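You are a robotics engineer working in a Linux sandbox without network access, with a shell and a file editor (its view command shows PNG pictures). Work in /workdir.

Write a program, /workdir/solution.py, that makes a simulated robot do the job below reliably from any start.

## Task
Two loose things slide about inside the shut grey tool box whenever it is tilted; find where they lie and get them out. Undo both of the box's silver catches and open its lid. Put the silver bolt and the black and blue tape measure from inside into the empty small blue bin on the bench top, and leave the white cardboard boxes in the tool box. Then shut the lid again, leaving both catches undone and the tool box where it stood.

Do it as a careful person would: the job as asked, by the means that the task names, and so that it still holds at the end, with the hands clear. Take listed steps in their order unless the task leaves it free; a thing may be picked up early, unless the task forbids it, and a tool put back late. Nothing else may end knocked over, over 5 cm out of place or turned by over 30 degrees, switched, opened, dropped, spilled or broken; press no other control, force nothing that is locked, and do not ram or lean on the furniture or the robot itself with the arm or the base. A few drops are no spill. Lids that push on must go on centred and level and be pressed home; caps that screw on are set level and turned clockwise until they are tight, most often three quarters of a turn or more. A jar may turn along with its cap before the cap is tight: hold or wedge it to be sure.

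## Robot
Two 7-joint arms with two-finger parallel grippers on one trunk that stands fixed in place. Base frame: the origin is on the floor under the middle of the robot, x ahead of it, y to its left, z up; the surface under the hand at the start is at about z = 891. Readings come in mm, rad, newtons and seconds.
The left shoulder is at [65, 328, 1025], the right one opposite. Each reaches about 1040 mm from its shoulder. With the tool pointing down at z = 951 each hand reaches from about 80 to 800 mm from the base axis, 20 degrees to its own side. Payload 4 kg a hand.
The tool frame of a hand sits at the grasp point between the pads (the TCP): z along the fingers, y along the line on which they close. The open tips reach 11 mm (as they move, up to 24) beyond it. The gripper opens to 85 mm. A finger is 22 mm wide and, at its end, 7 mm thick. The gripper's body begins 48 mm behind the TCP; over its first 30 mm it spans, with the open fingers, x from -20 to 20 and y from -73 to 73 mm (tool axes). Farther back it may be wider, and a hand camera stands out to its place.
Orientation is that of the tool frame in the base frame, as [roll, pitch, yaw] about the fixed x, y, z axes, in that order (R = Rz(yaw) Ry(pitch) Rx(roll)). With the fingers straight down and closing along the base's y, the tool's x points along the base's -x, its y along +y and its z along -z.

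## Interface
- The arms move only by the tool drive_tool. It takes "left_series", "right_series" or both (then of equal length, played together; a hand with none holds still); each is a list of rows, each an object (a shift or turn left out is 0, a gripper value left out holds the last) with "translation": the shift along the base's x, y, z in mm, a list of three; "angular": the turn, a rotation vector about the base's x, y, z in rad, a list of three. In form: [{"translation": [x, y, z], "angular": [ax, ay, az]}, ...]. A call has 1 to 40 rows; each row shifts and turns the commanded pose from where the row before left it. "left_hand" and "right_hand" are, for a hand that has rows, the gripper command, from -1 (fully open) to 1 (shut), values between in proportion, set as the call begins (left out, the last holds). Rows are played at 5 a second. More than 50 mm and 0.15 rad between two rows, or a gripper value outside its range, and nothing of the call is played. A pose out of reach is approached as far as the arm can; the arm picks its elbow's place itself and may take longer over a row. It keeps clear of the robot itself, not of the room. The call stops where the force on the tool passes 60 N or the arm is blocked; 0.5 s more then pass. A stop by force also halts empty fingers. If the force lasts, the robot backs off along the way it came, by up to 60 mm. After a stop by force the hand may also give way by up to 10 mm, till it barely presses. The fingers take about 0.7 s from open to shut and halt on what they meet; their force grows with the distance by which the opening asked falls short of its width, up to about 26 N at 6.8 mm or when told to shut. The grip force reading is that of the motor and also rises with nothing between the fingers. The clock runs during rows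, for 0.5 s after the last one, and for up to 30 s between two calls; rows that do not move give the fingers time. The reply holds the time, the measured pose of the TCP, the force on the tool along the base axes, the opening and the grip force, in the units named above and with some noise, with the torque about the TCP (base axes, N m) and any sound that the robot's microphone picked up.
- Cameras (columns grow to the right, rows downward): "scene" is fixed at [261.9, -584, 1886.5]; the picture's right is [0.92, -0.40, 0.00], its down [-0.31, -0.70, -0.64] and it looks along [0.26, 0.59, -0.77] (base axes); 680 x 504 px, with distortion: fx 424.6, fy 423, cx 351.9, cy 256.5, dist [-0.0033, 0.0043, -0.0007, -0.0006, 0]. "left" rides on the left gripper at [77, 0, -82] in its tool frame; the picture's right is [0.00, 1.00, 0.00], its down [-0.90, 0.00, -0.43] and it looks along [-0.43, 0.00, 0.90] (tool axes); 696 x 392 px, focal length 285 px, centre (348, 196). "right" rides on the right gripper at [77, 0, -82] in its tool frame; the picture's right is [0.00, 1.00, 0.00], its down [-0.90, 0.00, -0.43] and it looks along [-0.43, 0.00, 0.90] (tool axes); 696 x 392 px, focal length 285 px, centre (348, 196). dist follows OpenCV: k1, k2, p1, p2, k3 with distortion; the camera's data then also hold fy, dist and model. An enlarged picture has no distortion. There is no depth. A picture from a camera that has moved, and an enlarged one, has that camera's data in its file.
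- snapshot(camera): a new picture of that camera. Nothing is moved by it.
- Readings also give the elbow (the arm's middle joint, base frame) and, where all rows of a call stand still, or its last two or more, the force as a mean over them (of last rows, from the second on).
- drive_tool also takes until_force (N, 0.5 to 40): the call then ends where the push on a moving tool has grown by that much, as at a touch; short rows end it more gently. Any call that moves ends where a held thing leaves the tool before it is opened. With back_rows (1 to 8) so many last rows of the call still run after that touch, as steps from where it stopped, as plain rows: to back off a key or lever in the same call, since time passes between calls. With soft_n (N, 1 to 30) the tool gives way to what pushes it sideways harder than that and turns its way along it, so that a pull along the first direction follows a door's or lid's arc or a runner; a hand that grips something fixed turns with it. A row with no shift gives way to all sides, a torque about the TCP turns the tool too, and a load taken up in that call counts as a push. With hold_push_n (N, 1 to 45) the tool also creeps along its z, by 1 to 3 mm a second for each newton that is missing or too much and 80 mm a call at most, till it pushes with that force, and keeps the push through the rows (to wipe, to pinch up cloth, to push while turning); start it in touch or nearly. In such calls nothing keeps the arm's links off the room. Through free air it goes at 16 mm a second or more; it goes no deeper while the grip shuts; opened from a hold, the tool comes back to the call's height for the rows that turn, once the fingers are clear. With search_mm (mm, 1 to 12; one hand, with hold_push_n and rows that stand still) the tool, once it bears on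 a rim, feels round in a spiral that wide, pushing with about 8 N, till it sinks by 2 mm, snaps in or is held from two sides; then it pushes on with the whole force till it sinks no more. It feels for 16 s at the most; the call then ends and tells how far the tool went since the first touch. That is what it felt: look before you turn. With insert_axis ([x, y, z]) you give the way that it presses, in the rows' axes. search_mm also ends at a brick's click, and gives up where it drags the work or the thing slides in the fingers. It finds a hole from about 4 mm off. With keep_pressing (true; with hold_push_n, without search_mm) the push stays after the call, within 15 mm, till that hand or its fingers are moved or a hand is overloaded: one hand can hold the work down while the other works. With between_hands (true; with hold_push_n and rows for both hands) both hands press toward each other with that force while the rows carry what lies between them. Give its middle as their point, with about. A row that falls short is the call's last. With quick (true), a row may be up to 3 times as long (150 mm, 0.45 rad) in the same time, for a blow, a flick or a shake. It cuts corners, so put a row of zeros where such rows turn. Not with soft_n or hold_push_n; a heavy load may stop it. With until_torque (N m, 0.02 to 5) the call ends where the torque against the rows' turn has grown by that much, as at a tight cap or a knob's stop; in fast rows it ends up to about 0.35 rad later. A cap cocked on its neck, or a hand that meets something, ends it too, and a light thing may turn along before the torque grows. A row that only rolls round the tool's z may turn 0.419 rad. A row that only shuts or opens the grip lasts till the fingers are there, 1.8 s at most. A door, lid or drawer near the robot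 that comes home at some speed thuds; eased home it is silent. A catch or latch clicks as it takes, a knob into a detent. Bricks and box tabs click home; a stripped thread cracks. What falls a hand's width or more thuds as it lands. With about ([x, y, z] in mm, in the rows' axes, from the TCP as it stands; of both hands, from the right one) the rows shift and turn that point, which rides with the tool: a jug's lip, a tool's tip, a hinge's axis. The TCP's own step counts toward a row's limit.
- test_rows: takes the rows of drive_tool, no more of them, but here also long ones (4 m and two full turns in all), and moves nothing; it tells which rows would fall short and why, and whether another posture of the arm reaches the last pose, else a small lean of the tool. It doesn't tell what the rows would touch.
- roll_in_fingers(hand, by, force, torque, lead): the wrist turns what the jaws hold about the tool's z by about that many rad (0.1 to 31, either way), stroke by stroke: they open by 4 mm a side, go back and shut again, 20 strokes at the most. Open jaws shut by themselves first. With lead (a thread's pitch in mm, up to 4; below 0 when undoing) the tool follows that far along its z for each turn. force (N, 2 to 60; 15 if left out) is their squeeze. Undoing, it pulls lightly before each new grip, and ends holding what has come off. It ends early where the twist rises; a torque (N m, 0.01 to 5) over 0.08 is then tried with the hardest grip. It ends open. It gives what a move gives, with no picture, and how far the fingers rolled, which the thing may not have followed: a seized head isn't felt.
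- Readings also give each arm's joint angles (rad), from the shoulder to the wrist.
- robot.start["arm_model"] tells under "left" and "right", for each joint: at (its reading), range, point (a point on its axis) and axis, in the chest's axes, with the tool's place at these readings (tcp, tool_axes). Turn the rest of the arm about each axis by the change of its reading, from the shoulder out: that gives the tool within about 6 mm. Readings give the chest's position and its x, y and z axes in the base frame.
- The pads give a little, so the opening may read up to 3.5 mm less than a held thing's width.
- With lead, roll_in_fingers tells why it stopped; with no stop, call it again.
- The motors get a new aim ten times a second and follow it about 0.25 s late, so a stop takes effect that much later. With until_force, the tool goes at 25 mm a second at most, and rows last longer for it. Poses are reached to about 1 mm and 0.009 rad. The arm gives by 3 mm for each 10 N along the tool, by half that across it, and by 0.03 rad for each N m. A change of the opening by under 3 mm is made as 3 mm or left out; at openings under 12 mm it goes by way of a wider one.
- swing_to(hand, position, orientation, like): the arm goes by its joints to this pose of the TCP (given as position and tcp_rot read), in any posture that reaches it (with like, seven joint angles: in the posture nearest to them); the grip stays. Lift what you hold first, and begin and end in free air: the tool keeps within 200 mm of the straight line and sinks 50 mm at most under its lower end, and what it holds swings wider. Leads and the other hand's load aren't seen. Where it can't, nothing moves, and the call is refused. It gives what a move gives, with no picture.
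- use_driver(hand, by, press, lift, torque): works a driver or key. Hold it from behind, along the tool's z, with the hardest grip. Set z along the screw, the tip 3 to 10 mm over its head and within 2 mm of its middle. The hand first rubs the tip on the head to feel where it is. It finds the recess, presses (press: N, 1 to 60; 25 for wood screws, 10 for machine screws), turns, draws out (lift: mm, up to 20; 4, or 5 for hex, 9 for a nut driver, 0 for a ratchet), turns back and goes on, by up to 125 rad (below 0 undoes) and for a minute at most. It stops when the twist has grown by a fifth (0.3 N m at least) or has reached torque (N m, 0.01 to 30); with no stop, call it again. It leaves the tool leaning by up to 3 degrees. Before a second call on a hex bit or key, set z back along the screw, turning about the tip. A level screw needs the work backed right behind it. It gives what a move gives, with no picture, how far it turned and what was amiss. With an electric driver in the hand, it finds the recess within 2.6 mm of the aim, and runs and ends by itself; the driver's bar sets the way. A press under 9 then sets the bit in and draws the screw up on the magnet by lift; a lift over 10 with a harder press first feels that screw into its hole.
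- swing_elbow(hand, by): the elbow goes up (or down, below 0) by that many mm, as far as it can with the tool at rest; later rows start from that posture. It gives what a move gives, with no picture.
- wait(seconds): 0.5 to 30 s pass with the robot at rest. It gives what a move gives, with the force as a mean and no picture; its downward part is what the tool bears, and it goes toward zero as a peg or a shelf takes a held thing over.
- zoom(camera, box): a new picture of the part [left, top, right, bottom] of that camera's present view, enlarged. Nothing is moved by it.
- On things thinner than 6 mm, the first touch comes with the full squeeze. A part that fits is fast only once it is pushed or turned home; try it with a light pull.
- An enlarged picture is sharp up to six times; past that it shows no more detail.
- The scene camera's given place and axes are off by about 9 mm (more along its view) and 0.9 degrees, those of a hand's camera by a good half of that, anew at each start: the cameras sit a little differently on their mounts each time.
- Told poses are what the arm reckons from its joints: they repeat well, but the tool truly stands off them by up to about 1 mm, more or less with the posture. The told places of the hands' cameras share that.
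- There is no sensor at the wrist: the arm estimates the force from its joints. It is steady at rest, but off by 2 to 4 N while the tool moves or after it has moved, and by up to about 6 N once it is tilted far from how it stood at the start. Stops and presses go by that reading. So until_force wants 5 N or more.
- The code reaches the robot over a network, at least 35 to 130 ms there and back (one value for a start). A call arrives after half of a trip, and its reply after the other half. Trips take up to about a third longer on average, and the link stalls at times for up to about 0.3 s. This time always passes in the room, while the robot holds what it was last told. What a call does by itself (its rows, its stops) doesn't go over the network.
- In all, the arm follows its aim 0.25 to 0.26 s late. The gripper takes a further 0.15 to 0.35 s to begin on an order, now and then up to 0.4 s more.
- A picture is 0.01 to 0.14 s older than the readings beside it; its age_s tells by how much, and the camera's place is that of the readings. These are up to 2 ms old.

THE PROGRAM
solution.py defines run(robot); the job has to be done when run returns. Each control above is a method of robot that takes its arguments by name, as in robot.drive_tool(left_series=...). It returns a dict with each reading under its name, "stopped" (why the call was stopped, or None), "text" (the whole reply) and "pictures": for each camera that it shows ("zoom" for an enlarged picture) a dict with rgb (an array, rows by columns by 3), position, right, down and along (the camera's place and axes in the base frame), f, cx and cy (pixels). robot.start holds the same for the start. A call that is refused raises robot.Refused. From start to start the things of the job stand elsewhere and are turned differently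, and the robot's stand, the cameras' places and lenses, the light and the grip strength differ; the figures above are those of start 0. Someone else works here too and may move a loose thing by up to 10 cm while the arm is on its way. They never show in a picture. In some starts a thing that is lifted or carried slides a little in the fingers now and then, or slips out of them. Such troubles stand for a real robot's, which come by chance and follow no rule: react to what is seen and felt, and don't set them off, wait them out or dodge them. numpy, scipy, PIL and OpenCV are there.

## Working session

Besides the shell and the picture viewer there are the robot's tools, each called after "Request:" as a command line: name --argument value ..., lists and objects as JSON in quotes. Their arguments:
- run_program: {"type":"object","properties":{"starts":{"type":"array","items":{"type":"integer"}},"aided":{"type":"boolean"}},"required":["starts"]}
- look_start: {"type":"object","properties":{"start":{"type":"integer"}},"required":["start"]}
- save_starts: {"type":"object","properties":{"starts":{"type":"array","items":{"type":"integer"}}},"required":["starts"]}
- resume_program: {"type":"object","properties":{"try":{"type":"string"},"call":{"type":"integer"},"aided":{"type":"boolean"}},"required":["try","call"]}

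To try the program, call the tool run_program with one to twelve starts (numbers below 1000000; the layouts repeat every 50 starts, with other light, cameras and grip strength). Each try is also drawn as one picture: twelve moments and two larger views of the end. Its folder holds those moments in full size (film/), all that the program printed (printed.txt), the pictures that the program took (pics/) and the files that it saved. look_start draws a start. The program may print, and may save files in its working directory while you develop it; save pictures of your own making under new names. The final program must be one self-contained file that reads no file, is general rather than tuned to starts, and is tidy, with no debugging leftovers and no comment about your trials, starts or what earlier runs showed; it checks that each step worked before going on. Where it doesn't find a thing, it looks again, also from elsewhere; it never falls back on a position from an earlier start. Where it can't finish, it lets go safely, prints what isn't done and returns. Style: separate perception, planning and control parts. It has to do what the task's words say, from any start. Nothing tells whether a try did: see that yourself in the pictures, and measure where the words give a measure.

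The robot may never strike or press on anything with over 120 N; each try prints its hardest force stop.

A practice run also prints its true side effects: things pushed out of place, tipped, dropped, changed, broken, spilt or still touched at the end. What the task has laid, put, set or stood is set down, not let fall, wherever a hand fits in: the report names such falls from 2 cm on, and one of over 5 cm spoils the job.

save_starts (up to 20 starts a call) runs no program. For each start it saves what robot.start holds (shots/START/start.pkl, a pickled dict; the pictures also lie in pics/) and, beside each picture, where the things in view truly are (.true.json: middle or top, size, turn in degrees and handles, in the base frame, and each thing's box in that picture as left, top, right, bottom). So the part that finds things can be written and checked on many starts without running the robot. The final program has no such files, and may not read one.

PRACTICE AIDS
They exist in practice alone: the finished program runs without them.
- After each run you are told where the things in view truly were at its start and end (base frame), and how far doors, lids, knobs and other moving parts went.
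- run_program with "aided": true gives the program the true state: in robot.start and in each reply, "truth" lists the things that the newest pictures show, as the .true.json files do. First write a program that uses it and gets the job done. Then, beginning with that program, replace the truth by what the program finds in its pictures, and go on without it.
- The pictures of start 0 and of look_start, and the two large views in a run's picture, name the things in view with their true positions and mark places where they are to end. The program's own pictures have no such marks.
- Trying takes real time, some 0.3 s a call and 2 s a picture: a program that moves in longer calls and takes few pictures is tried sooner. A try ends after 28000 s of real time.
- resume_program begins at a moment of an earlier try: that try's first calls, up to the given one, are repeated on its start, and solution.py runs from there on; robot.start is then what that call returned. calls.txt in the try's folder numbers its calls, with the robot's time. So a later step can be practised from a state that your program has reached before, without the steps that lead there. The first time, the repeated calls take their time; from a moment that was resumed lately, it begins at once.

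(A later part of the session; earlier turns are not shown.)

View /workdir/runs/036_start720/film.png

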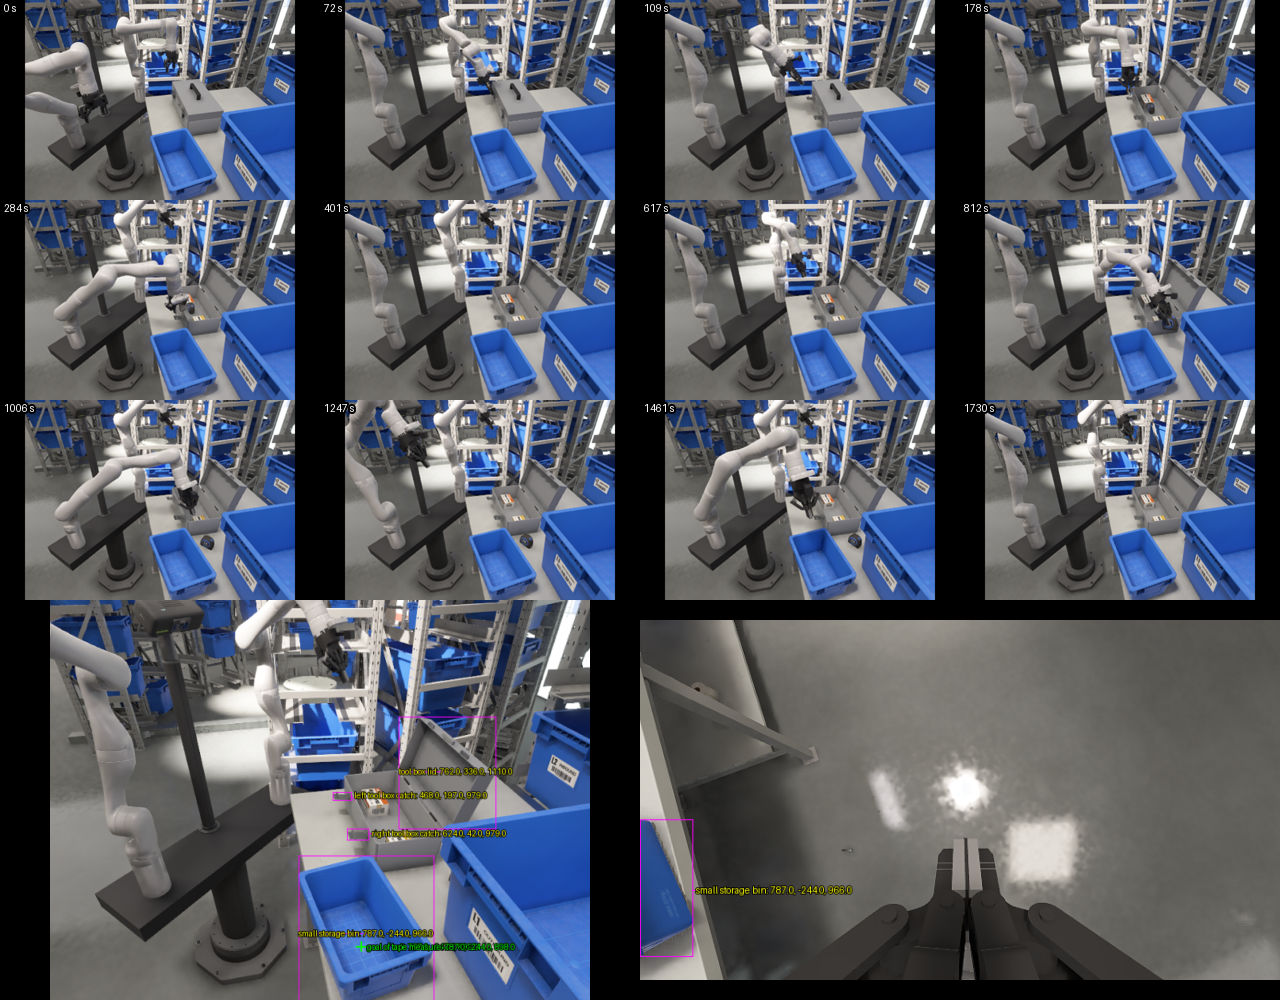

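```bash
cd /workdir; ls runs/036_start720 runs/036_start720/pics | head -20; ls runs/036_start720/pics/*.png | wc -l; ls runs/036_start705/pics | tail -30 | tr '\n' ' '; cat dev/rec.py
```

```text
runs/036_start720:
calls.txt
film
film.png
pics
printed.txt
solution.py

runs/036_start720/pics:
000_left.json
000_left.png
000_right.json
000_right.png
000_scene.json
000_scene.png
001_left.json
001_left.png
002_right.json
002_right.png
007_left.json
137
109_left.json 109_left.png 114_left.json 114_left.png 117_left.json 117_left.png 122_left.json 122_left.png 128_left.json 128_left.png 137_left.json 137_left.png 143_left.json 143_left.png 152_left.json 152_left.png 161_left.json 161_left.png 165_left.json 165_left.png 169_left.json 169_left.png 173_left.json 173_left.png 184_left.json 184_left.png 185_left.json 185_left.png 186_left.json 186_left.png import pickle,sys,numpy as np,cv2
def recs(run): return pickle.load(open(run+'/rec.pkl','rb'))
def sheet(ims,nc,out='m.png',scale=1):
    h=max(i.shape[0] for i in ims); w=max(i.shape[1] for i in ims)
    S=np.zeros((h*((len(ims)+nc-1)//nc),w*nc,3),np.uint8)
    for k,i in enumerate(ims):
        if i.ndim==2: i=np.dstack([i]*3)
        S[h*(k//nc):h*(k//nc)+i.shape[0],w*(k%nc):w*(k%nc)+i.shape[1]]=i
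    if scale!=1: S=cv2.resize(S,None,fx=scale,fy=scale,interpolation=cv2.INTER_AREA)
    cv2.imwrite(out,S[:,:,::-1])
def label(im,t):
    im=np.ascontiguousarray(im).copy(); cv2.putText(im,str(t),(3,16),0,.6,(255,0,0),2); return im
if __name__=='__main__':
    ns=list(map(int,sys.argv[4:])); ims=[]
    for name,k,r,where in recs(sys.argv[1])[1:]:
        if (not ns and k['camera']!='scene') or r['n'] in ns: ims.append(label(list(r['pictures'].values())[0]['rgb'],f"{r['n']} {where}"))
    sheet(ims,int(sys.argv[2]),scale=float(sys.argv[3]))
```

```bash
cd /workdir && md5sum solution.py && cat runs/036_start720/printed.txt | head -60 && wc -l runs/036_start720/calls.txt
```

```text
f4e8ab7e67af3a81a00e6865acc709e4  solution.py
While trying to put the bolt into the bin: the bolt slipped out of the fingers.
While trying to put the bolt into the bin: the pictures do not show the bolt.
While trying to put the bolt into the bin: the pictures do not show the bolt.
Stopped: it did not take effect. Not done: put the tape measure into the bin; put the bolt into the bin; shut the lid; see that the left catch is still undone; see that the right catch is still undone.
733 runs/036_start720/calls.txt
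```

```bash
cd /workdir && cat src/c_planning.py
```

```text
# ======================================================================================
# Planning
# ======================================================================================

class Reach:
    """What one arm reaches with its elbow up, and with which joint angles (rad)."""

    STRETCH, FOLD = 0.975, 270.0
    WRIST_BEND = (0.12, 1.96)
    WRIST_ROLL = 2.5
    ACROSS = 1.36                            # the turn toward the other arm that spares the mast
    LINK_ROOM = 72.0                         # kept free around the middle line of each link

    def __init__(self, start, hand):
        model = start["arm_model"][hand]
        points = np.array(model["point"])
        self.shoulder = np.array([*points[0, :2], points[1, 2]]) + start["chest position"]
        self.upper_arm = np.linalg.norm(points[3] - points[1])
        self.forearm = np.linalg.norm(points[5] - points[3])
        self.tool = np.linalg.norm(model["tcp"] - points[5])
        self.sense = -np.sign(model["axis"][0][2])
        self.side = np.sign(self.shoulder[1])

    def stretch(self, pose):
        """The distance from the shoulder to the wrist, as a share of the straight arm."""
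        wrist = apply(pose, (0, 0, -self.tool))
        return np.linalg.norm(wrist - self.shoulder) / (self.upper_arm + self.forearm)

    def posture(self, pose):
        a, b = self.upper_arm, self.forearm
        wrist = apply(pose, (0, 0, -self.tool)) - self.shoulder
        span = np.clip(np.linalg.norm(wrist), a - b + 1, a + b - 1)
        azimuth = np.arctan2(wrist[1], wrist[0])
        shoulder = (np.arccos(unit(wrist)[2])
                    - np.arccos((a * a + span * span - b * b) / (2 * a * span)))
        elbow = np.arccos((span * span - a * a - b * b) / (2 * a * b))
        rest = (spin(Z * azimuth) @ spin(Y * (shoulder + elbow)))[:3, :3].T @ pose[:3, :3]
        return np.array([-self.sense * azimuth, shoulder, 0.0, elbow,
                         self.sense * np.arctan2(rest[1, 2], rest[0, 2]),
                         np.arccos(np.clip(rest[2, 2], -1, 1)),
                         self.sense * np.arctan2(-rest[2, 1], rest[2, 0])])

    def strained(self, pose):
        return self.stretch(pose) > self.STRETCH or self.posture(pose)[5] > self.WRIST_BEND[1]

    def reaches(self, pose):
        if not self.FOLD / (self.upper_arm + self.forearm) < self.stretch(pose) <= self.STRETCH:
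            return False
        joints = self.posture(pose)
        return (self.WRIST_BEND[0] < joints[5] <= self.WRIST_BEND[1]
                and np.abs(joints[[0, 4, 6]]).max() < self.WRIST_ROLL
                and self.side * self.sense * joints[0] < self.ACROSS)

    def elbow(self, pose):
        swivel, shoulder = self.posture(pose)[:2]
        upper_arm = spin(-Z * self.sense * swivel) @ spin(Y * shoulder)
        return self.shoulder + apply(upper_arm, self.upper_arm * Z)

    def serves(self, poses, obstacles):
        """Whether the arm reaches all of the poses, with room for its upper arm and forearm."""
        if not all(map(self.reaches, poses)):
            return False
        elbows = [self.elbow(pose) for pose in poses]
        wrists = [apply(pose, (0, 0, -self.tool)) for pose in poses]
        links = np.r_[np.linspace(self.shoulder, elbows, 12), np.linspace(elbows, wrists, 9)[:-2]]
        return all(block.distance(links).min() > self.LINK_ROOM for block in obstacles)

    def eased(self, pose, pivot=None):
        """The pose, leant about the pivot toward the shoulder just as far as the arm needs."""
        if not self.strained(pose):
            return pose
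        pivot = place_of(pose) if pivot is None else pivot
        outward = unit(pivot - self.shoulder)
        axis = unit(np.cross(pose[:3, 2], outward))
        low, high = 0.0, np.degrees(np.arccos(pose[:3, 2] @ outward))
        for _ in range(9):
            middle = (low + high) / 2
            if self.strained(about(pivot, turn(axis, middle)) @ pose):
                low = middle
            else:
                high = middle
        return about(pivot, turn(axis, high)) @ pose

    def heading_to(self, point):
        return np.degrees(np.arctan2(*(point - self.shoulder)[1::-1]))

    def span_to(self, point):
        return np.linalg.norm((point - self.shoulder)[:2])

    def perch(self, heading):
        """A pose high over the bench and near the shoulder, from which the camera looks down."""
        return shift(*self.shoulder) @ turn(Z, heading) @ shift(320, 0, 330) @ pointing(0, 31)

    def perch_toward(self, point):
        return self.perch(np.clip(self.heading_to(point), -45, 45))

    def lookout(self, heading):
        """A pose above the perch, from which the camera sees the far part of the bench."""
        return shift(*self.shoulder) @ turn(Z, heading) @ shift(400, 0, 500) @ pointing(0, 58)

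    def parking(self):
        """The perch that leaves most room to the other arm."""
        return self.perch(65 * self.side)

    def viewpoint(self, target, distance, attitude):
        """A pose in which the camera sees the target, above the finger tips in its picture."""
        sight = apply(turn(Y, -14), (0, 0, distance))
        pose = shift(*target) @ attitude @ shift(*-(CAMERA_PLACE + sight))
        return self.eased(pose, target)


def clearances(spheres, poses, obstacles):
    """The least distance between each obstacle and the spheres, carried through the poses."""
    centres, radii = spheres
    points = np.stack([apply(pose, centres) for pose in poses])
    return np.array([(block.distance(points) - radii).min() for block in obstacles])


def keeps_clear(spheres, path, obstacles, margin):
    """Whether the path keeps the margin from each obstacle, or as much of it as its ends do."""
    wanted = np.minimum(margin, clearances(spheres, [path[0], path[-1]], obstacles) - 3.0)
    return np.all(clearances(spheres, path, obstacles) > wanted)


def lowest(spheres, pose):
    centres, radii = spheres
    return (apply(pose, centres)[:, 2] - radii).min()


def laden(gap, grasp):
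    """The spheres of a hand, together with those of what it holds in the grasp, if there is one."""
    centres, radii = hand_spheres(gap)
    if grasp is None:
        return centres, radii
    more_centres, more_radii = grasp.load.spheres()
    return np.r_[centres, more_centres], np.r_[radii, more_radii]


def backed_off(pose, by=45.0):
    return pose @ shift(z=-by)


def raised(spheres, pose, lift=0.0):
    """The pose, raised till even a load that has slid to the finger tips passes over the small
    bin, and by the lift beyond that."""
    return shift(z=max(0.0, BENCH_TOP + Bin.HEIGHT + 62 + lift - lowest(spheres, pose))) @ pose


def crossing(reach, start, end, bend):
    """The way between two high poses, bent to its left by so much. The camera of the hand passes
    by the far side, since the wrist cannot turn it through the near side."""
    middle = subdivide([start, end], np.inf, apart(start, end)[1] / 1.9 + 1e-3)[0]
    middle[:3, 3] = (place_of(start) + place_of(end)) / 2
    rolls = [(heading_of(pose) - reach.heading_to(place_of(pose)) + 180) % 360 - 180
             for pose in (start, middle, end)]
    if abs(rolls[1] - (rolls[0] + rolls[2]) / 2) > 90:
        heading = reach.heading_to(place_of(middle)) + (rolls[0] + rolls[2]) / 2
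        middle = shift(*place_of(middle)) @ pointing(heading, 15)
    poses = [start] + subdivide([start, middle, end], 30, 6)
    left = unit(np.cross(Z, place_of(end) - place_of(start) + 1e-6))
    return [reach.eased(shift(*left * bend * np.sin(phase)) @ pose)
            for pose, phase in zip(poses, np.linspace(0, np.pi, len(poses)))]


def plan_route(reach, start, goal, spheres, obstacles):
    """A clear path within reach: straight up, across and straight down. Or None. From under
    something, the hand first backs out."""
    for back in (0, 40, 80, 140):
        outset = backed_off(start, back)
        rise = subdivide([start, outset, raised(spheres, outset)], 30, 6)
        if keeps_clear(spheres, [start] + [reach.eased(pose) for pose in rise], obstacles, 7.0):
            break
    for lift, bend in itertools.product((0, -20, -40, 80, 170), (0, 45, -45, 110, -110, 220, -220)):
        ends = [raised(spheres, pose, lift) for pose in (outset, goal)]
        up = subdivide([start] + [outset] * (back > 0) + [ends[0]], 30, 6)[:-1]
        across = crossing(reach, *ends, bend)
        down = subdivide([ends[1], goal], 30, 6)[:-1]
        path = [*map(reach.eased, up), *across, *map(reach.eased, down), goal]
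        if (reach.serves(path[1:], obstacles) and keeps_clear(spheres, across, obstacles, 18.0)
                and keeps_clear(spheres, [start] + path, obstacles, 7.0)):
            return path
    return None


def split_at_descent(path):
    """The path up to where it finally comes down among the things on the bench, and the rest."""
    heights, count = [pose[2, 3] - BENCH_TOP for pose in path], len(path)
    while count > 1 and heights[count - 1] < min(heights[count - 2] - 5, ToolBox.TOP + 50):
        count -= 1
    return path[:count], path[count:]


def plan_way_out(reach, box, start, spheres, obstacles):
    """The route straight out over the front of the tool box, or None. Nothing is carried over
    the cardboard boxes, since it would be hard to get at if it fell among them."""
    x = place_of(inverse(box.frame) @ start)[0]
    outside = shift(*-box.frame[:3, 0] * (x + box.DEPTH + 72)) @ start
    return plan_route(reach, start, reach.eased(raised(spheres, outside)), spheres, obstacles)


def plan_view(reach, target, distance, heading, pitch, obstacles, slant=shift()):
    """A free pose within reach that looks at the target much as asked. Or None."""
    spheres = hand_spheres(FULL_GAP)
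    roll = (heading - reach.heading_to(target) + 180) % 360 - 180
    concessions = itertools.product((0, 0.3, 0.6, 1), (0, 50, 110), (0, -12, 12, -24))
    for unroll, farther, tilt in concessions:
        attitude = slant @ pointing(heading - unroll * roll, pitch + tilt)
        pose = reach.viewpoint(target, distance + farther, attitude)
        if (reach.serves([pose], obstacles) and abs(reach.posture(pose)[6]) < 2.1
                and clearances(spheres, [pose], obstacles).min() > 20):
            return pose
    return None


def plan_close_view(reach, place, heading, obstacles, present):
    """A pose that looks down on the place, as steeply as it can past what overhangs it, and from
    elsewhere than the present pose. Or None."""
    def merit(pose):
        eye = apply(pose, CAMERA_PLACE)
        unseen = np.mean([hidden(around, eye, obstacles, margin) for margin in (2, 6, 12)])
        is_new = np.linalg.norm(eye - apply(present, CAMERA_PLACE)) > 50
        return 0.4 * is_new - unseen - np.linalg.norm(eye - place - 280 * Z) / 1000

    ring = np.array([apply(turn(Z, way), (18, 0, 8)) for way in range(0, 360, 20)]) + place
    beyond_a_wall = np.any([block.hides(place + 8 * Z, ring, 0) for block in obstacles], axis=0)
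    around = np.r_[[place + 8 * Z], ring[~beyond_a_wall]]
    slants = [shift()] + [turn(apply(turn(Z, way), X), angle)
                          for angle in (15, 30) for way in range(0, 360, 45)]
    poses = [plan_view(reach, place, 280, heading, 14, obstacles, slant) for slant in slants]
    return max((pose for pose in poses if pose is not None), key=merit, default=None)


def pinch_pose(box, point, width, pitch, outward=0.0):
    """The pose in which the ends of the pads hold a part on the front of the box by its sides."""
    tool = pointing(heading_of(box.frame), pitch)
    return shift(*point) @ tool @ shift(-outward, 0, 6.0 - tip_length(width))


def plan_catch(reach, box, side, start):
    """The arc of a hand that pinches a catch above its keeper and folds it down. Or None."""
    angles = np.linspace(start, box.CATCH_OPEN, 17)
    for pitch in (24, 16, 32, 8):
        arc = [pinch_pose(box, apply(box.catch_frame(side, angle), box.CATCH_GRIP),
                          box.CATCH_WIDTH, pitch + angle / 12, outward=5.0) for angle in angles]
        if reaches_arc(reach, arc):
            return arc
    return None


def plan_lid(reach, box, end):
    """The arc of a hand that pinches the tab of the lid, or None. The tab turns between the pads,
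    and rolls along them by some millimetres as it does."""
    def pose_at(angle, pitches):
        roll = np.interp(angle, (0, box.LID_STOP), (2.6, -3.0))
        point = apply(box.lid_frame(angle), box.TAB_GRIP + roll * Z)
        return pinch_pose(box, point, box.TAB_WIDTH, np.interp(angle, (0, box.LID_OPEN), pitches))

    angles = np.linspace(box.lid_angle, end, int(abs(end - box.lid_angle) / 3) + 2)
    for pitches in itertools.product((38, 30, 46), (38, 46, 54, 62)):
        arc = [pose_at(angle, pitches) for angle in angles]
        if reaches_arc(reach, arc):
            return arc
    return None


def reaches_arc(reach, arc):
    return all(map(reach.reaches, [backed_off(arc[0])] + arc + [backed_off(arc[-1])]))


@dataclass
class Hold:
    """Where the pads take a thing: turned from its axis, and off its middle along that axis."""
    askew: float
    offset: float
    width: float                             # between the pads, once they have shut
    tips: tuple                              # least and greatest height of the tips over the ground
    cost: float
    limit: float = -np.inf                   # how far back along the axis the pads may come
    swing: float = 0.0                       # how far the thing turns as they shut


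@dataclass
class Grasp:
    """A way to take a thing: the pose, the one to come from, and the gap to come in with."""
    name: str
    pose: np.ndarray
    above: np.ndarray
    opening: float
    width: float
    load: Block                              # the thing in the tool frame, once it is held
    cost: float


def holds_for(name, thing):
    """Ways to hold the thing, best first. The bolt is light, and turns into line when the pads
    shut on its shank askew; they keep off its head, on which they would ride up."""
    length, width, height = 2 * thing.half
    if name == TAPE:
        tips = max(3.0, height / 2 - 16), height / 2 - 4
        return [Hold(0, 0, width, tips, 0), Hold(90, 0, length, tips, 25)]
    if thing.half is BOLT_UPRIGHT:
        tips = height - 26, height - 20
        return [Hold(askew, 0, BOLT_SHANK, tips, 0) for askew in range(0, 180, 30)]
    holds = [Hold(askew, offset, BOLT_SHANK, (1.5, 4.6), (abs(askew) + abs(offset)) / 2,
                  limit=BOLT_HEAD + 8.5, swing=askew)
             for askew in range(-60, 61, 20) for offset in (0, -5, 6, 12)]
    return sorted(holds, key=lambda hold: hold.cost) + [Hold(90, 0, length, (1.5, 4.6), 35)]


def grasps_for(reach, name, thing, hold, obstacles):
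    """The grasps with that hold which the arm reaches, with room for the hand to come and shut."""
    ground = place_of(thing.pose)[2] - thing.half[2]
    spot = shift(*apply(thing.pose, (hold.offset, 0, 0))[:2], ground + hold.tips[0] + 5)
    lined_up = about(place_of(spot), turn(Z, hold.swing)) @ thing.pose
    shut, tip = hand_spheres(hold.width), tip_length(hold.width)
    corners = [(-PAD_HALF_WIDTH, 0, tip), (PAD_HALF_WIDTH, 0, tip)]
    for spare, flip in itertools.product((32, 16), (0, 180)):
        opening = min(FULL_GAP, hold.width + spare + 0.6 * abs(hold.swing))
        wide, *shutting = map(hand_spheres, np.linspace(opening, 0, 6))
        for pitch, lean in itertools.product(range(-40, 51, 10), range(-20, 21, 10)):
            tool = pointing(heading_of(thing.pose) + hold.askew + flip, pitch, lean)
            pose = spot @ tool @ shift(np.clip(0.3 * pitch, -6, 6), 0, -tip)
            height = min(lowest(part, pose) for part in (shut, wide, (corners, 0))) - ground
            pose = pose @ shift(z=(hold.tips[0] - height) / pose[2, 2])
            if (lowest((corners, 0), pose) > ground + hold.tips[1] or not reach.reaches(pose)
                    or apply(inverse(lined_up) @ pose, corners)[:, 0].min() < hold.limit):
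                continue
            above = reach.eased(backed_off(pose, 75))
            way = [above, backed_off(pose, 35), pose]
            room = clearances(wide, way, obstacles).min()
            if (room > 2 and clearances(wide, way, [thing]).min() > 0.5
                    and reach.serves(way, obstacles)
                    and all(clearances(hand, [pose], obstacles).min() > -3 for hand in shutting)):
                cost = (hold.cost + abs(pitch) / 5 + abs(lean) + (32 - spare) / 2
                        + 2 * max(0, 10 - room) + 2 * abs(reach.posture(pose)[6]))
                load = Block(inverse(pose) @ lined_up, thing.half)
                yield Grasp(name, pose, above, opening, hold.width, load, cost)


def plan_grasps(reach, world, name):
    """The best grasps of the thing with that arm."""
    thing, obstacles, grasps = world.things[name], world.obstacles(but=name), []
    for hold in holds_for(name, thing):
        if sum(grasp.cost < hold.cost + 15 for grasp in grasps) < 4:
            grasps += [grasp for grasp in grasps_for(reach, name, thing, hold, obstacles)
                       if world.is_untried(grasp.pose)]
    return sorted(grasps, key=lambda grasp: grasp.cost)[:8]


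def plan_lift(reach, grasp, obstacles):
    """Where to lift a thing to: straight up or back along the tool, whichever leaves more room."""
    def room(pose):
        way = subdivide([grasp.pose, pose], 15, 5)
        return min(20, clearances(laden(grasp.width, grasp), way, obstacles).min())

    poses = subdivide([grasp.above, reach.eased(shift(z=70) @ grasp.pose)], 15, 5)
    return max([grasp.above, *filter(reach.reaches, poses)], key=room)


def release_gap(grasp):
    return min(FULL_GAP, grasp.width + 16)


def way_down(reach, pose):
    """From above the rim of the bin to just past the pose, so that what is held is sure to bear."""
    return [reach.eased(shift(z=lift) @ pose) for lift in (168, 135, 105, 75, 45, 15, -3)]


def plan_set_down(reach, grasp, spots, obstacles):
    """The best pose that sets the held thing down on one of the spots, or None; and its cost."""
    spheres = laden(release_gap(grasp), grasp)
    best, best_cost = None, np.inf
    for tip, (spot, spot_cost) in itertools.product((0, -8, 8, -16, 16, -24, 24), spots):
        rest = spot @ inverse(grasp.load.pose)
        pose = about(place_of(spot), turn(rest[:3, 1], tip)) @ rest
        pose = shift(z=place_of(spot)[2] - lowest(spheres, pose)) @ pose
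        cost = spot_cost + abs(tip) + 100 * max(0, reach.stretch(pose) - 0.92)
        if cost >= best_cost or not reach.reaches(pose):
            continue
        room = clearances(spheres, [pose], obstacles).min()
        cost += 2 * max(0, 16 - room) + 2 * reach.posture(pose)[6] ** 2
        if room > 7 and cost < best_cost:
            way = way_down(reach, pose)
            if reach.serves(way, obstacles) and clearances(spheres, way, obstacles).min() > 7:
                best, best_cost = pose, cost
    return best, best_cost


def spots_in(small_bin):
    """Places on the floor of the bin, with costs that leave room for the next thing."""
    return [(small_bin.frame @ planar(0, y, heading + askew, small_bin.FLOOR),
             abs(abs(y) - 45) / 10 + abs(askew) / 10)
            for y in (-45, 45, -60, 60, -30, 30, -15, 15, 0, -75, 75)
            for heading in (90, -90) for askew in (0, -20, 20, 90)]


def spots_between(world):
    """The roomiest places on the bench between the tool box and the bin, with costs. There a
    thing can change hands."""
    corners = np.concatenate([block.corners() for block in world.box.walls() + world.bin.blocks()])
    between = cv2.convexHull(np.float32(corners[:, :2]))
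    grid = [apply(world.box.frame, (x, y, 40))
            for x in range(-400, 0, 20) for y in range(-500, 500, 20)]
    points = np.array([point for point in grid if world.ground(point) == BENCH_TOP])
    inside = [15 + cv2.pointPolygonTest(between, point[:2], True) for point in points]
    room = np.min([block.distance(points) for block in world.fixtures()] + [inside], axis=0)
    headings = heading_of(world.box.frame) + np.arange(0, 360, 45)
    return [(planar(*points[i, :2], heading, BENCH_TOP), 30 - room[i] / 4)
            for i in np.argsort(-room)[:10] for heading in headings]


def places_to_search(world, last):
    """Where to look for a thing: at its last place, then in and around the tool box and the bin,
    nearest first."""
    in_box = [(0, 0), *itertools.product((-65, 60), (-130, 130))]
    around_box = [(-115, -110), (-115, 0), (-115, 110), (-200, -190), (-200, 0), (-200, 190),
                  (-60, -290), (110, -290), (0, 290)]
    in_bin = [(0, -50), (0, 50)]
    around_bin = [(0, -240), (0, 240), *itertools.product((-160, 160), (-110, 110))]
    places = ([apply(world.box.frame, (x, y, 0)) for x, y in in_box + around_box]
              + [apply(world.bin.frame, (x, y, 0)) for x, y in in_bin + around_bin])
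    places = [place for place in places if world.box.off_limits().distance(place) > 0]
    return [last] + sorted(places, key=lambda place: np.linalg.norm(place - last))


@dataclass
class Transfer:
    """An arm takes a thing to the bin, or to a spot on the bench from where it can be taken on."""
    reach: Reach
    grasp: Grasp
    to_bin: bool

    @property
    def pose(self):
        return self.grasp.pose


def plan_transfer(reaches, world, name):
    """The best transfer of the thing by one of the arms, rather by the first. Or None."""
    obstacles = world.obstacles(but=name)
    grasps = [(grasp.cost + 8 * rank, grasp, reach) for rank, reach in enumerate(reaches)
              for grasp in plan_grasps(reach, world, name)]
    grasps.sort(key=lambda option: option[0])
    best, best_cost = None, np.inf
    stopover = 45 if world.box.holds(place_of(world.things[name].pose)) else 500
    for to_bin, spots, detour in ((True, spots_in(world.bin), 0),
                                  (False, spots_between(world), stopover)):
        for grasp_cost, grasp, reach in grasps:
            if grasp_cost + detour >= best_cost:
                break
            goal, goal_cost = plan_set_down(reach, grasp, spots, obstacles)
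            cost = grasp_cost + goal_cost + detour
            if cost < best_cost and apart(goal, grasp.pose)[0] > 30:
                lifted = plan_lift(reach, grasp, obstacles)
                if plan_route(reach, lifted, goal, laden(grasp.width, grasp), obstacles):
                    best, best_cost = Transfer(reach, grasp, to_bin), cost
    return best


@dataclass
class Drag:
    """Shut fingers slide a thing from a tight place into the open. They press on its top, or else
    push it from behind."""
    reach: Reach
    pose: np.ndarray
    slide: np.ndarray
    presses: bool

    def path(self):
        end = shift(*self.slide) @ self.pose
        return [self.reach.eased(backed_off(self.pose, 75)), self.pose, end,
                self.reach.eased(backed_off(end, 75))]

    def is_possible(self, obstacles):
        def is_clear(poses):
            return clearances(SHUT_HAND, poses, obstacles).min() > 1.5

        if not (self.reach.reaches(self.pose) and is_clear([self.pose])):
            return False
        path = self.path()
        return (self.reach.serves(path, obstacles) and is_clear(path[:1] + subdivide(path, 15, 5))
                and all(plan_route(self.reach, end, self.reach.perch(0), SHUT_HAND, obstacles)
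                        for end in (path[0], path[-1])))


def slides_for(world, name, headings, lengths, gain=-np.inf):
    """The level shifts that the thing is free to make, by how much room they gain around it."""
    def merit(slide):
        column = place_of(thing.pose) + slide + np.outer((0, 50, 100), Z)
        room = min(70, *(block.distance(column).min() for block in obstacles))
        return room - np.linalg.norm(slide) / 12

    def is_free(slide):
        way = [shift(*slide * part) for part in np.linspace(0, 1, 25)]
        return np.all(clearances(thing.spheres(), way, obstacles) > least)

    thing, obstacles = world.things[name], world.bounds(name)
    least = np.minimum(0, clearances(thing.spheres(), [shift()], obstacles)) - 2
    slides = [apply(turn(Z, heading), length * X) for length in lengths for heading in headings]
    slides = [slide for slide in slides if merit(slide) > merit(0 * X) + gain and is_free(slide)]
    return sorted(slides, key=merit, reverse=True)


def touches_at(points, heading):
    """The poses in which the shut finger tips come down to the points, the most upright first."""
    tilts = sorted(itertools.product(range(-50, 51, 10), repeat=2), key=np.linalg.norm)
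    tilts = [tilt for tilt in tilts if np.linalg.norm(tilt) < 52]
    rolls = sorted(range(-180, 180, 30), key=abs)
    for tilt, point, roll in itertools.product(tilts, points, rolls):
        pose = pointing(heading + roll, *tilt) @ shift(z=-tip_length(0))
        yield shift(*point - lowest(SHUT_HAND, pose) * Z) @ pose


def plan_press(reaches, world, name):
    """A drag in which the fingers press on the top of the thing. Or None."""
    thing, obstacles = world.things[name], world.obstacles(but=name)
    spread = np.minimum(19, thing.half - 9.5) * (X + Y)
    offsets = sorted({tuple(spread * way) for way in (0 * X, X, -X, Y, -Y)}, key=np.linalg.norm)
    poses = touches_at(apply(thing.pose, thing.half * Z + offsets), heading_of(world.box.frame))
    touches = (Drag(reach, pose, 0 * X, True) for pose in filter(world.is_untried, poses)
               for reach in reaches)
    possible = (touch for touch in touches if touch.is_possible(obstacles))
    outsets = list(itertools.islice(possible, 12))
    slides = slides_for(world, name, range(0, 360, 10), (50, 90, 130))[:40]
    drags = (replace(touch, slide=slide) for slide in slides for touch in outsets)
    return next((drag for drag in drags if drag.is_possible(obstacles)), None)


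def plan_sweep(reaches, world, name):
    """A drag in which the fingers push the thing end on, along the nearest wall. Or None."""
    thing, obstacles = world.things[name], world.obstacles(but=name)
    wall = heading_of(min(obstacles, key=lambda block: block.distance(place_of(thing.pose))).pose)
    slides = slides_for(world, name, wall + np.arange(0, 360, 90), range(70, 350, 50), gain=0)
    for slide in [slide for slide in slides if abs(unit(slide) @ thing.pose[:3, 0]) > 0.8][:5]:
        behind = place_of(thing.pose) - (thing.half[0] + 24) * unit(slide)
        poses = touches_at(behind + np.outer((0, 3, -3, 6, -6), np.cross(Z, unit(slide))), wall)
        for pose, reach in itertools.product(filter(world.is_untried, poses), reaches):
            drag = Drag(reach, pose, slide, False)
            if drag.is_possible(obstacles):
                return drag
    return None


def plan_drag(reaches, world, name):
    """A drag of the thing by one of the arms, rather by the first. Or None. The bolt rolls out
    from under fingers that press on it at a slant, so it is then rather pushed."""
    press = plan_press(reaches, world, name)
    if world.things[name].half is BOLT_LYING and not (press and press.pose[2, 2] < -0.93):
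        return plan_sweep(reaches, world, name) or press
    return press
```

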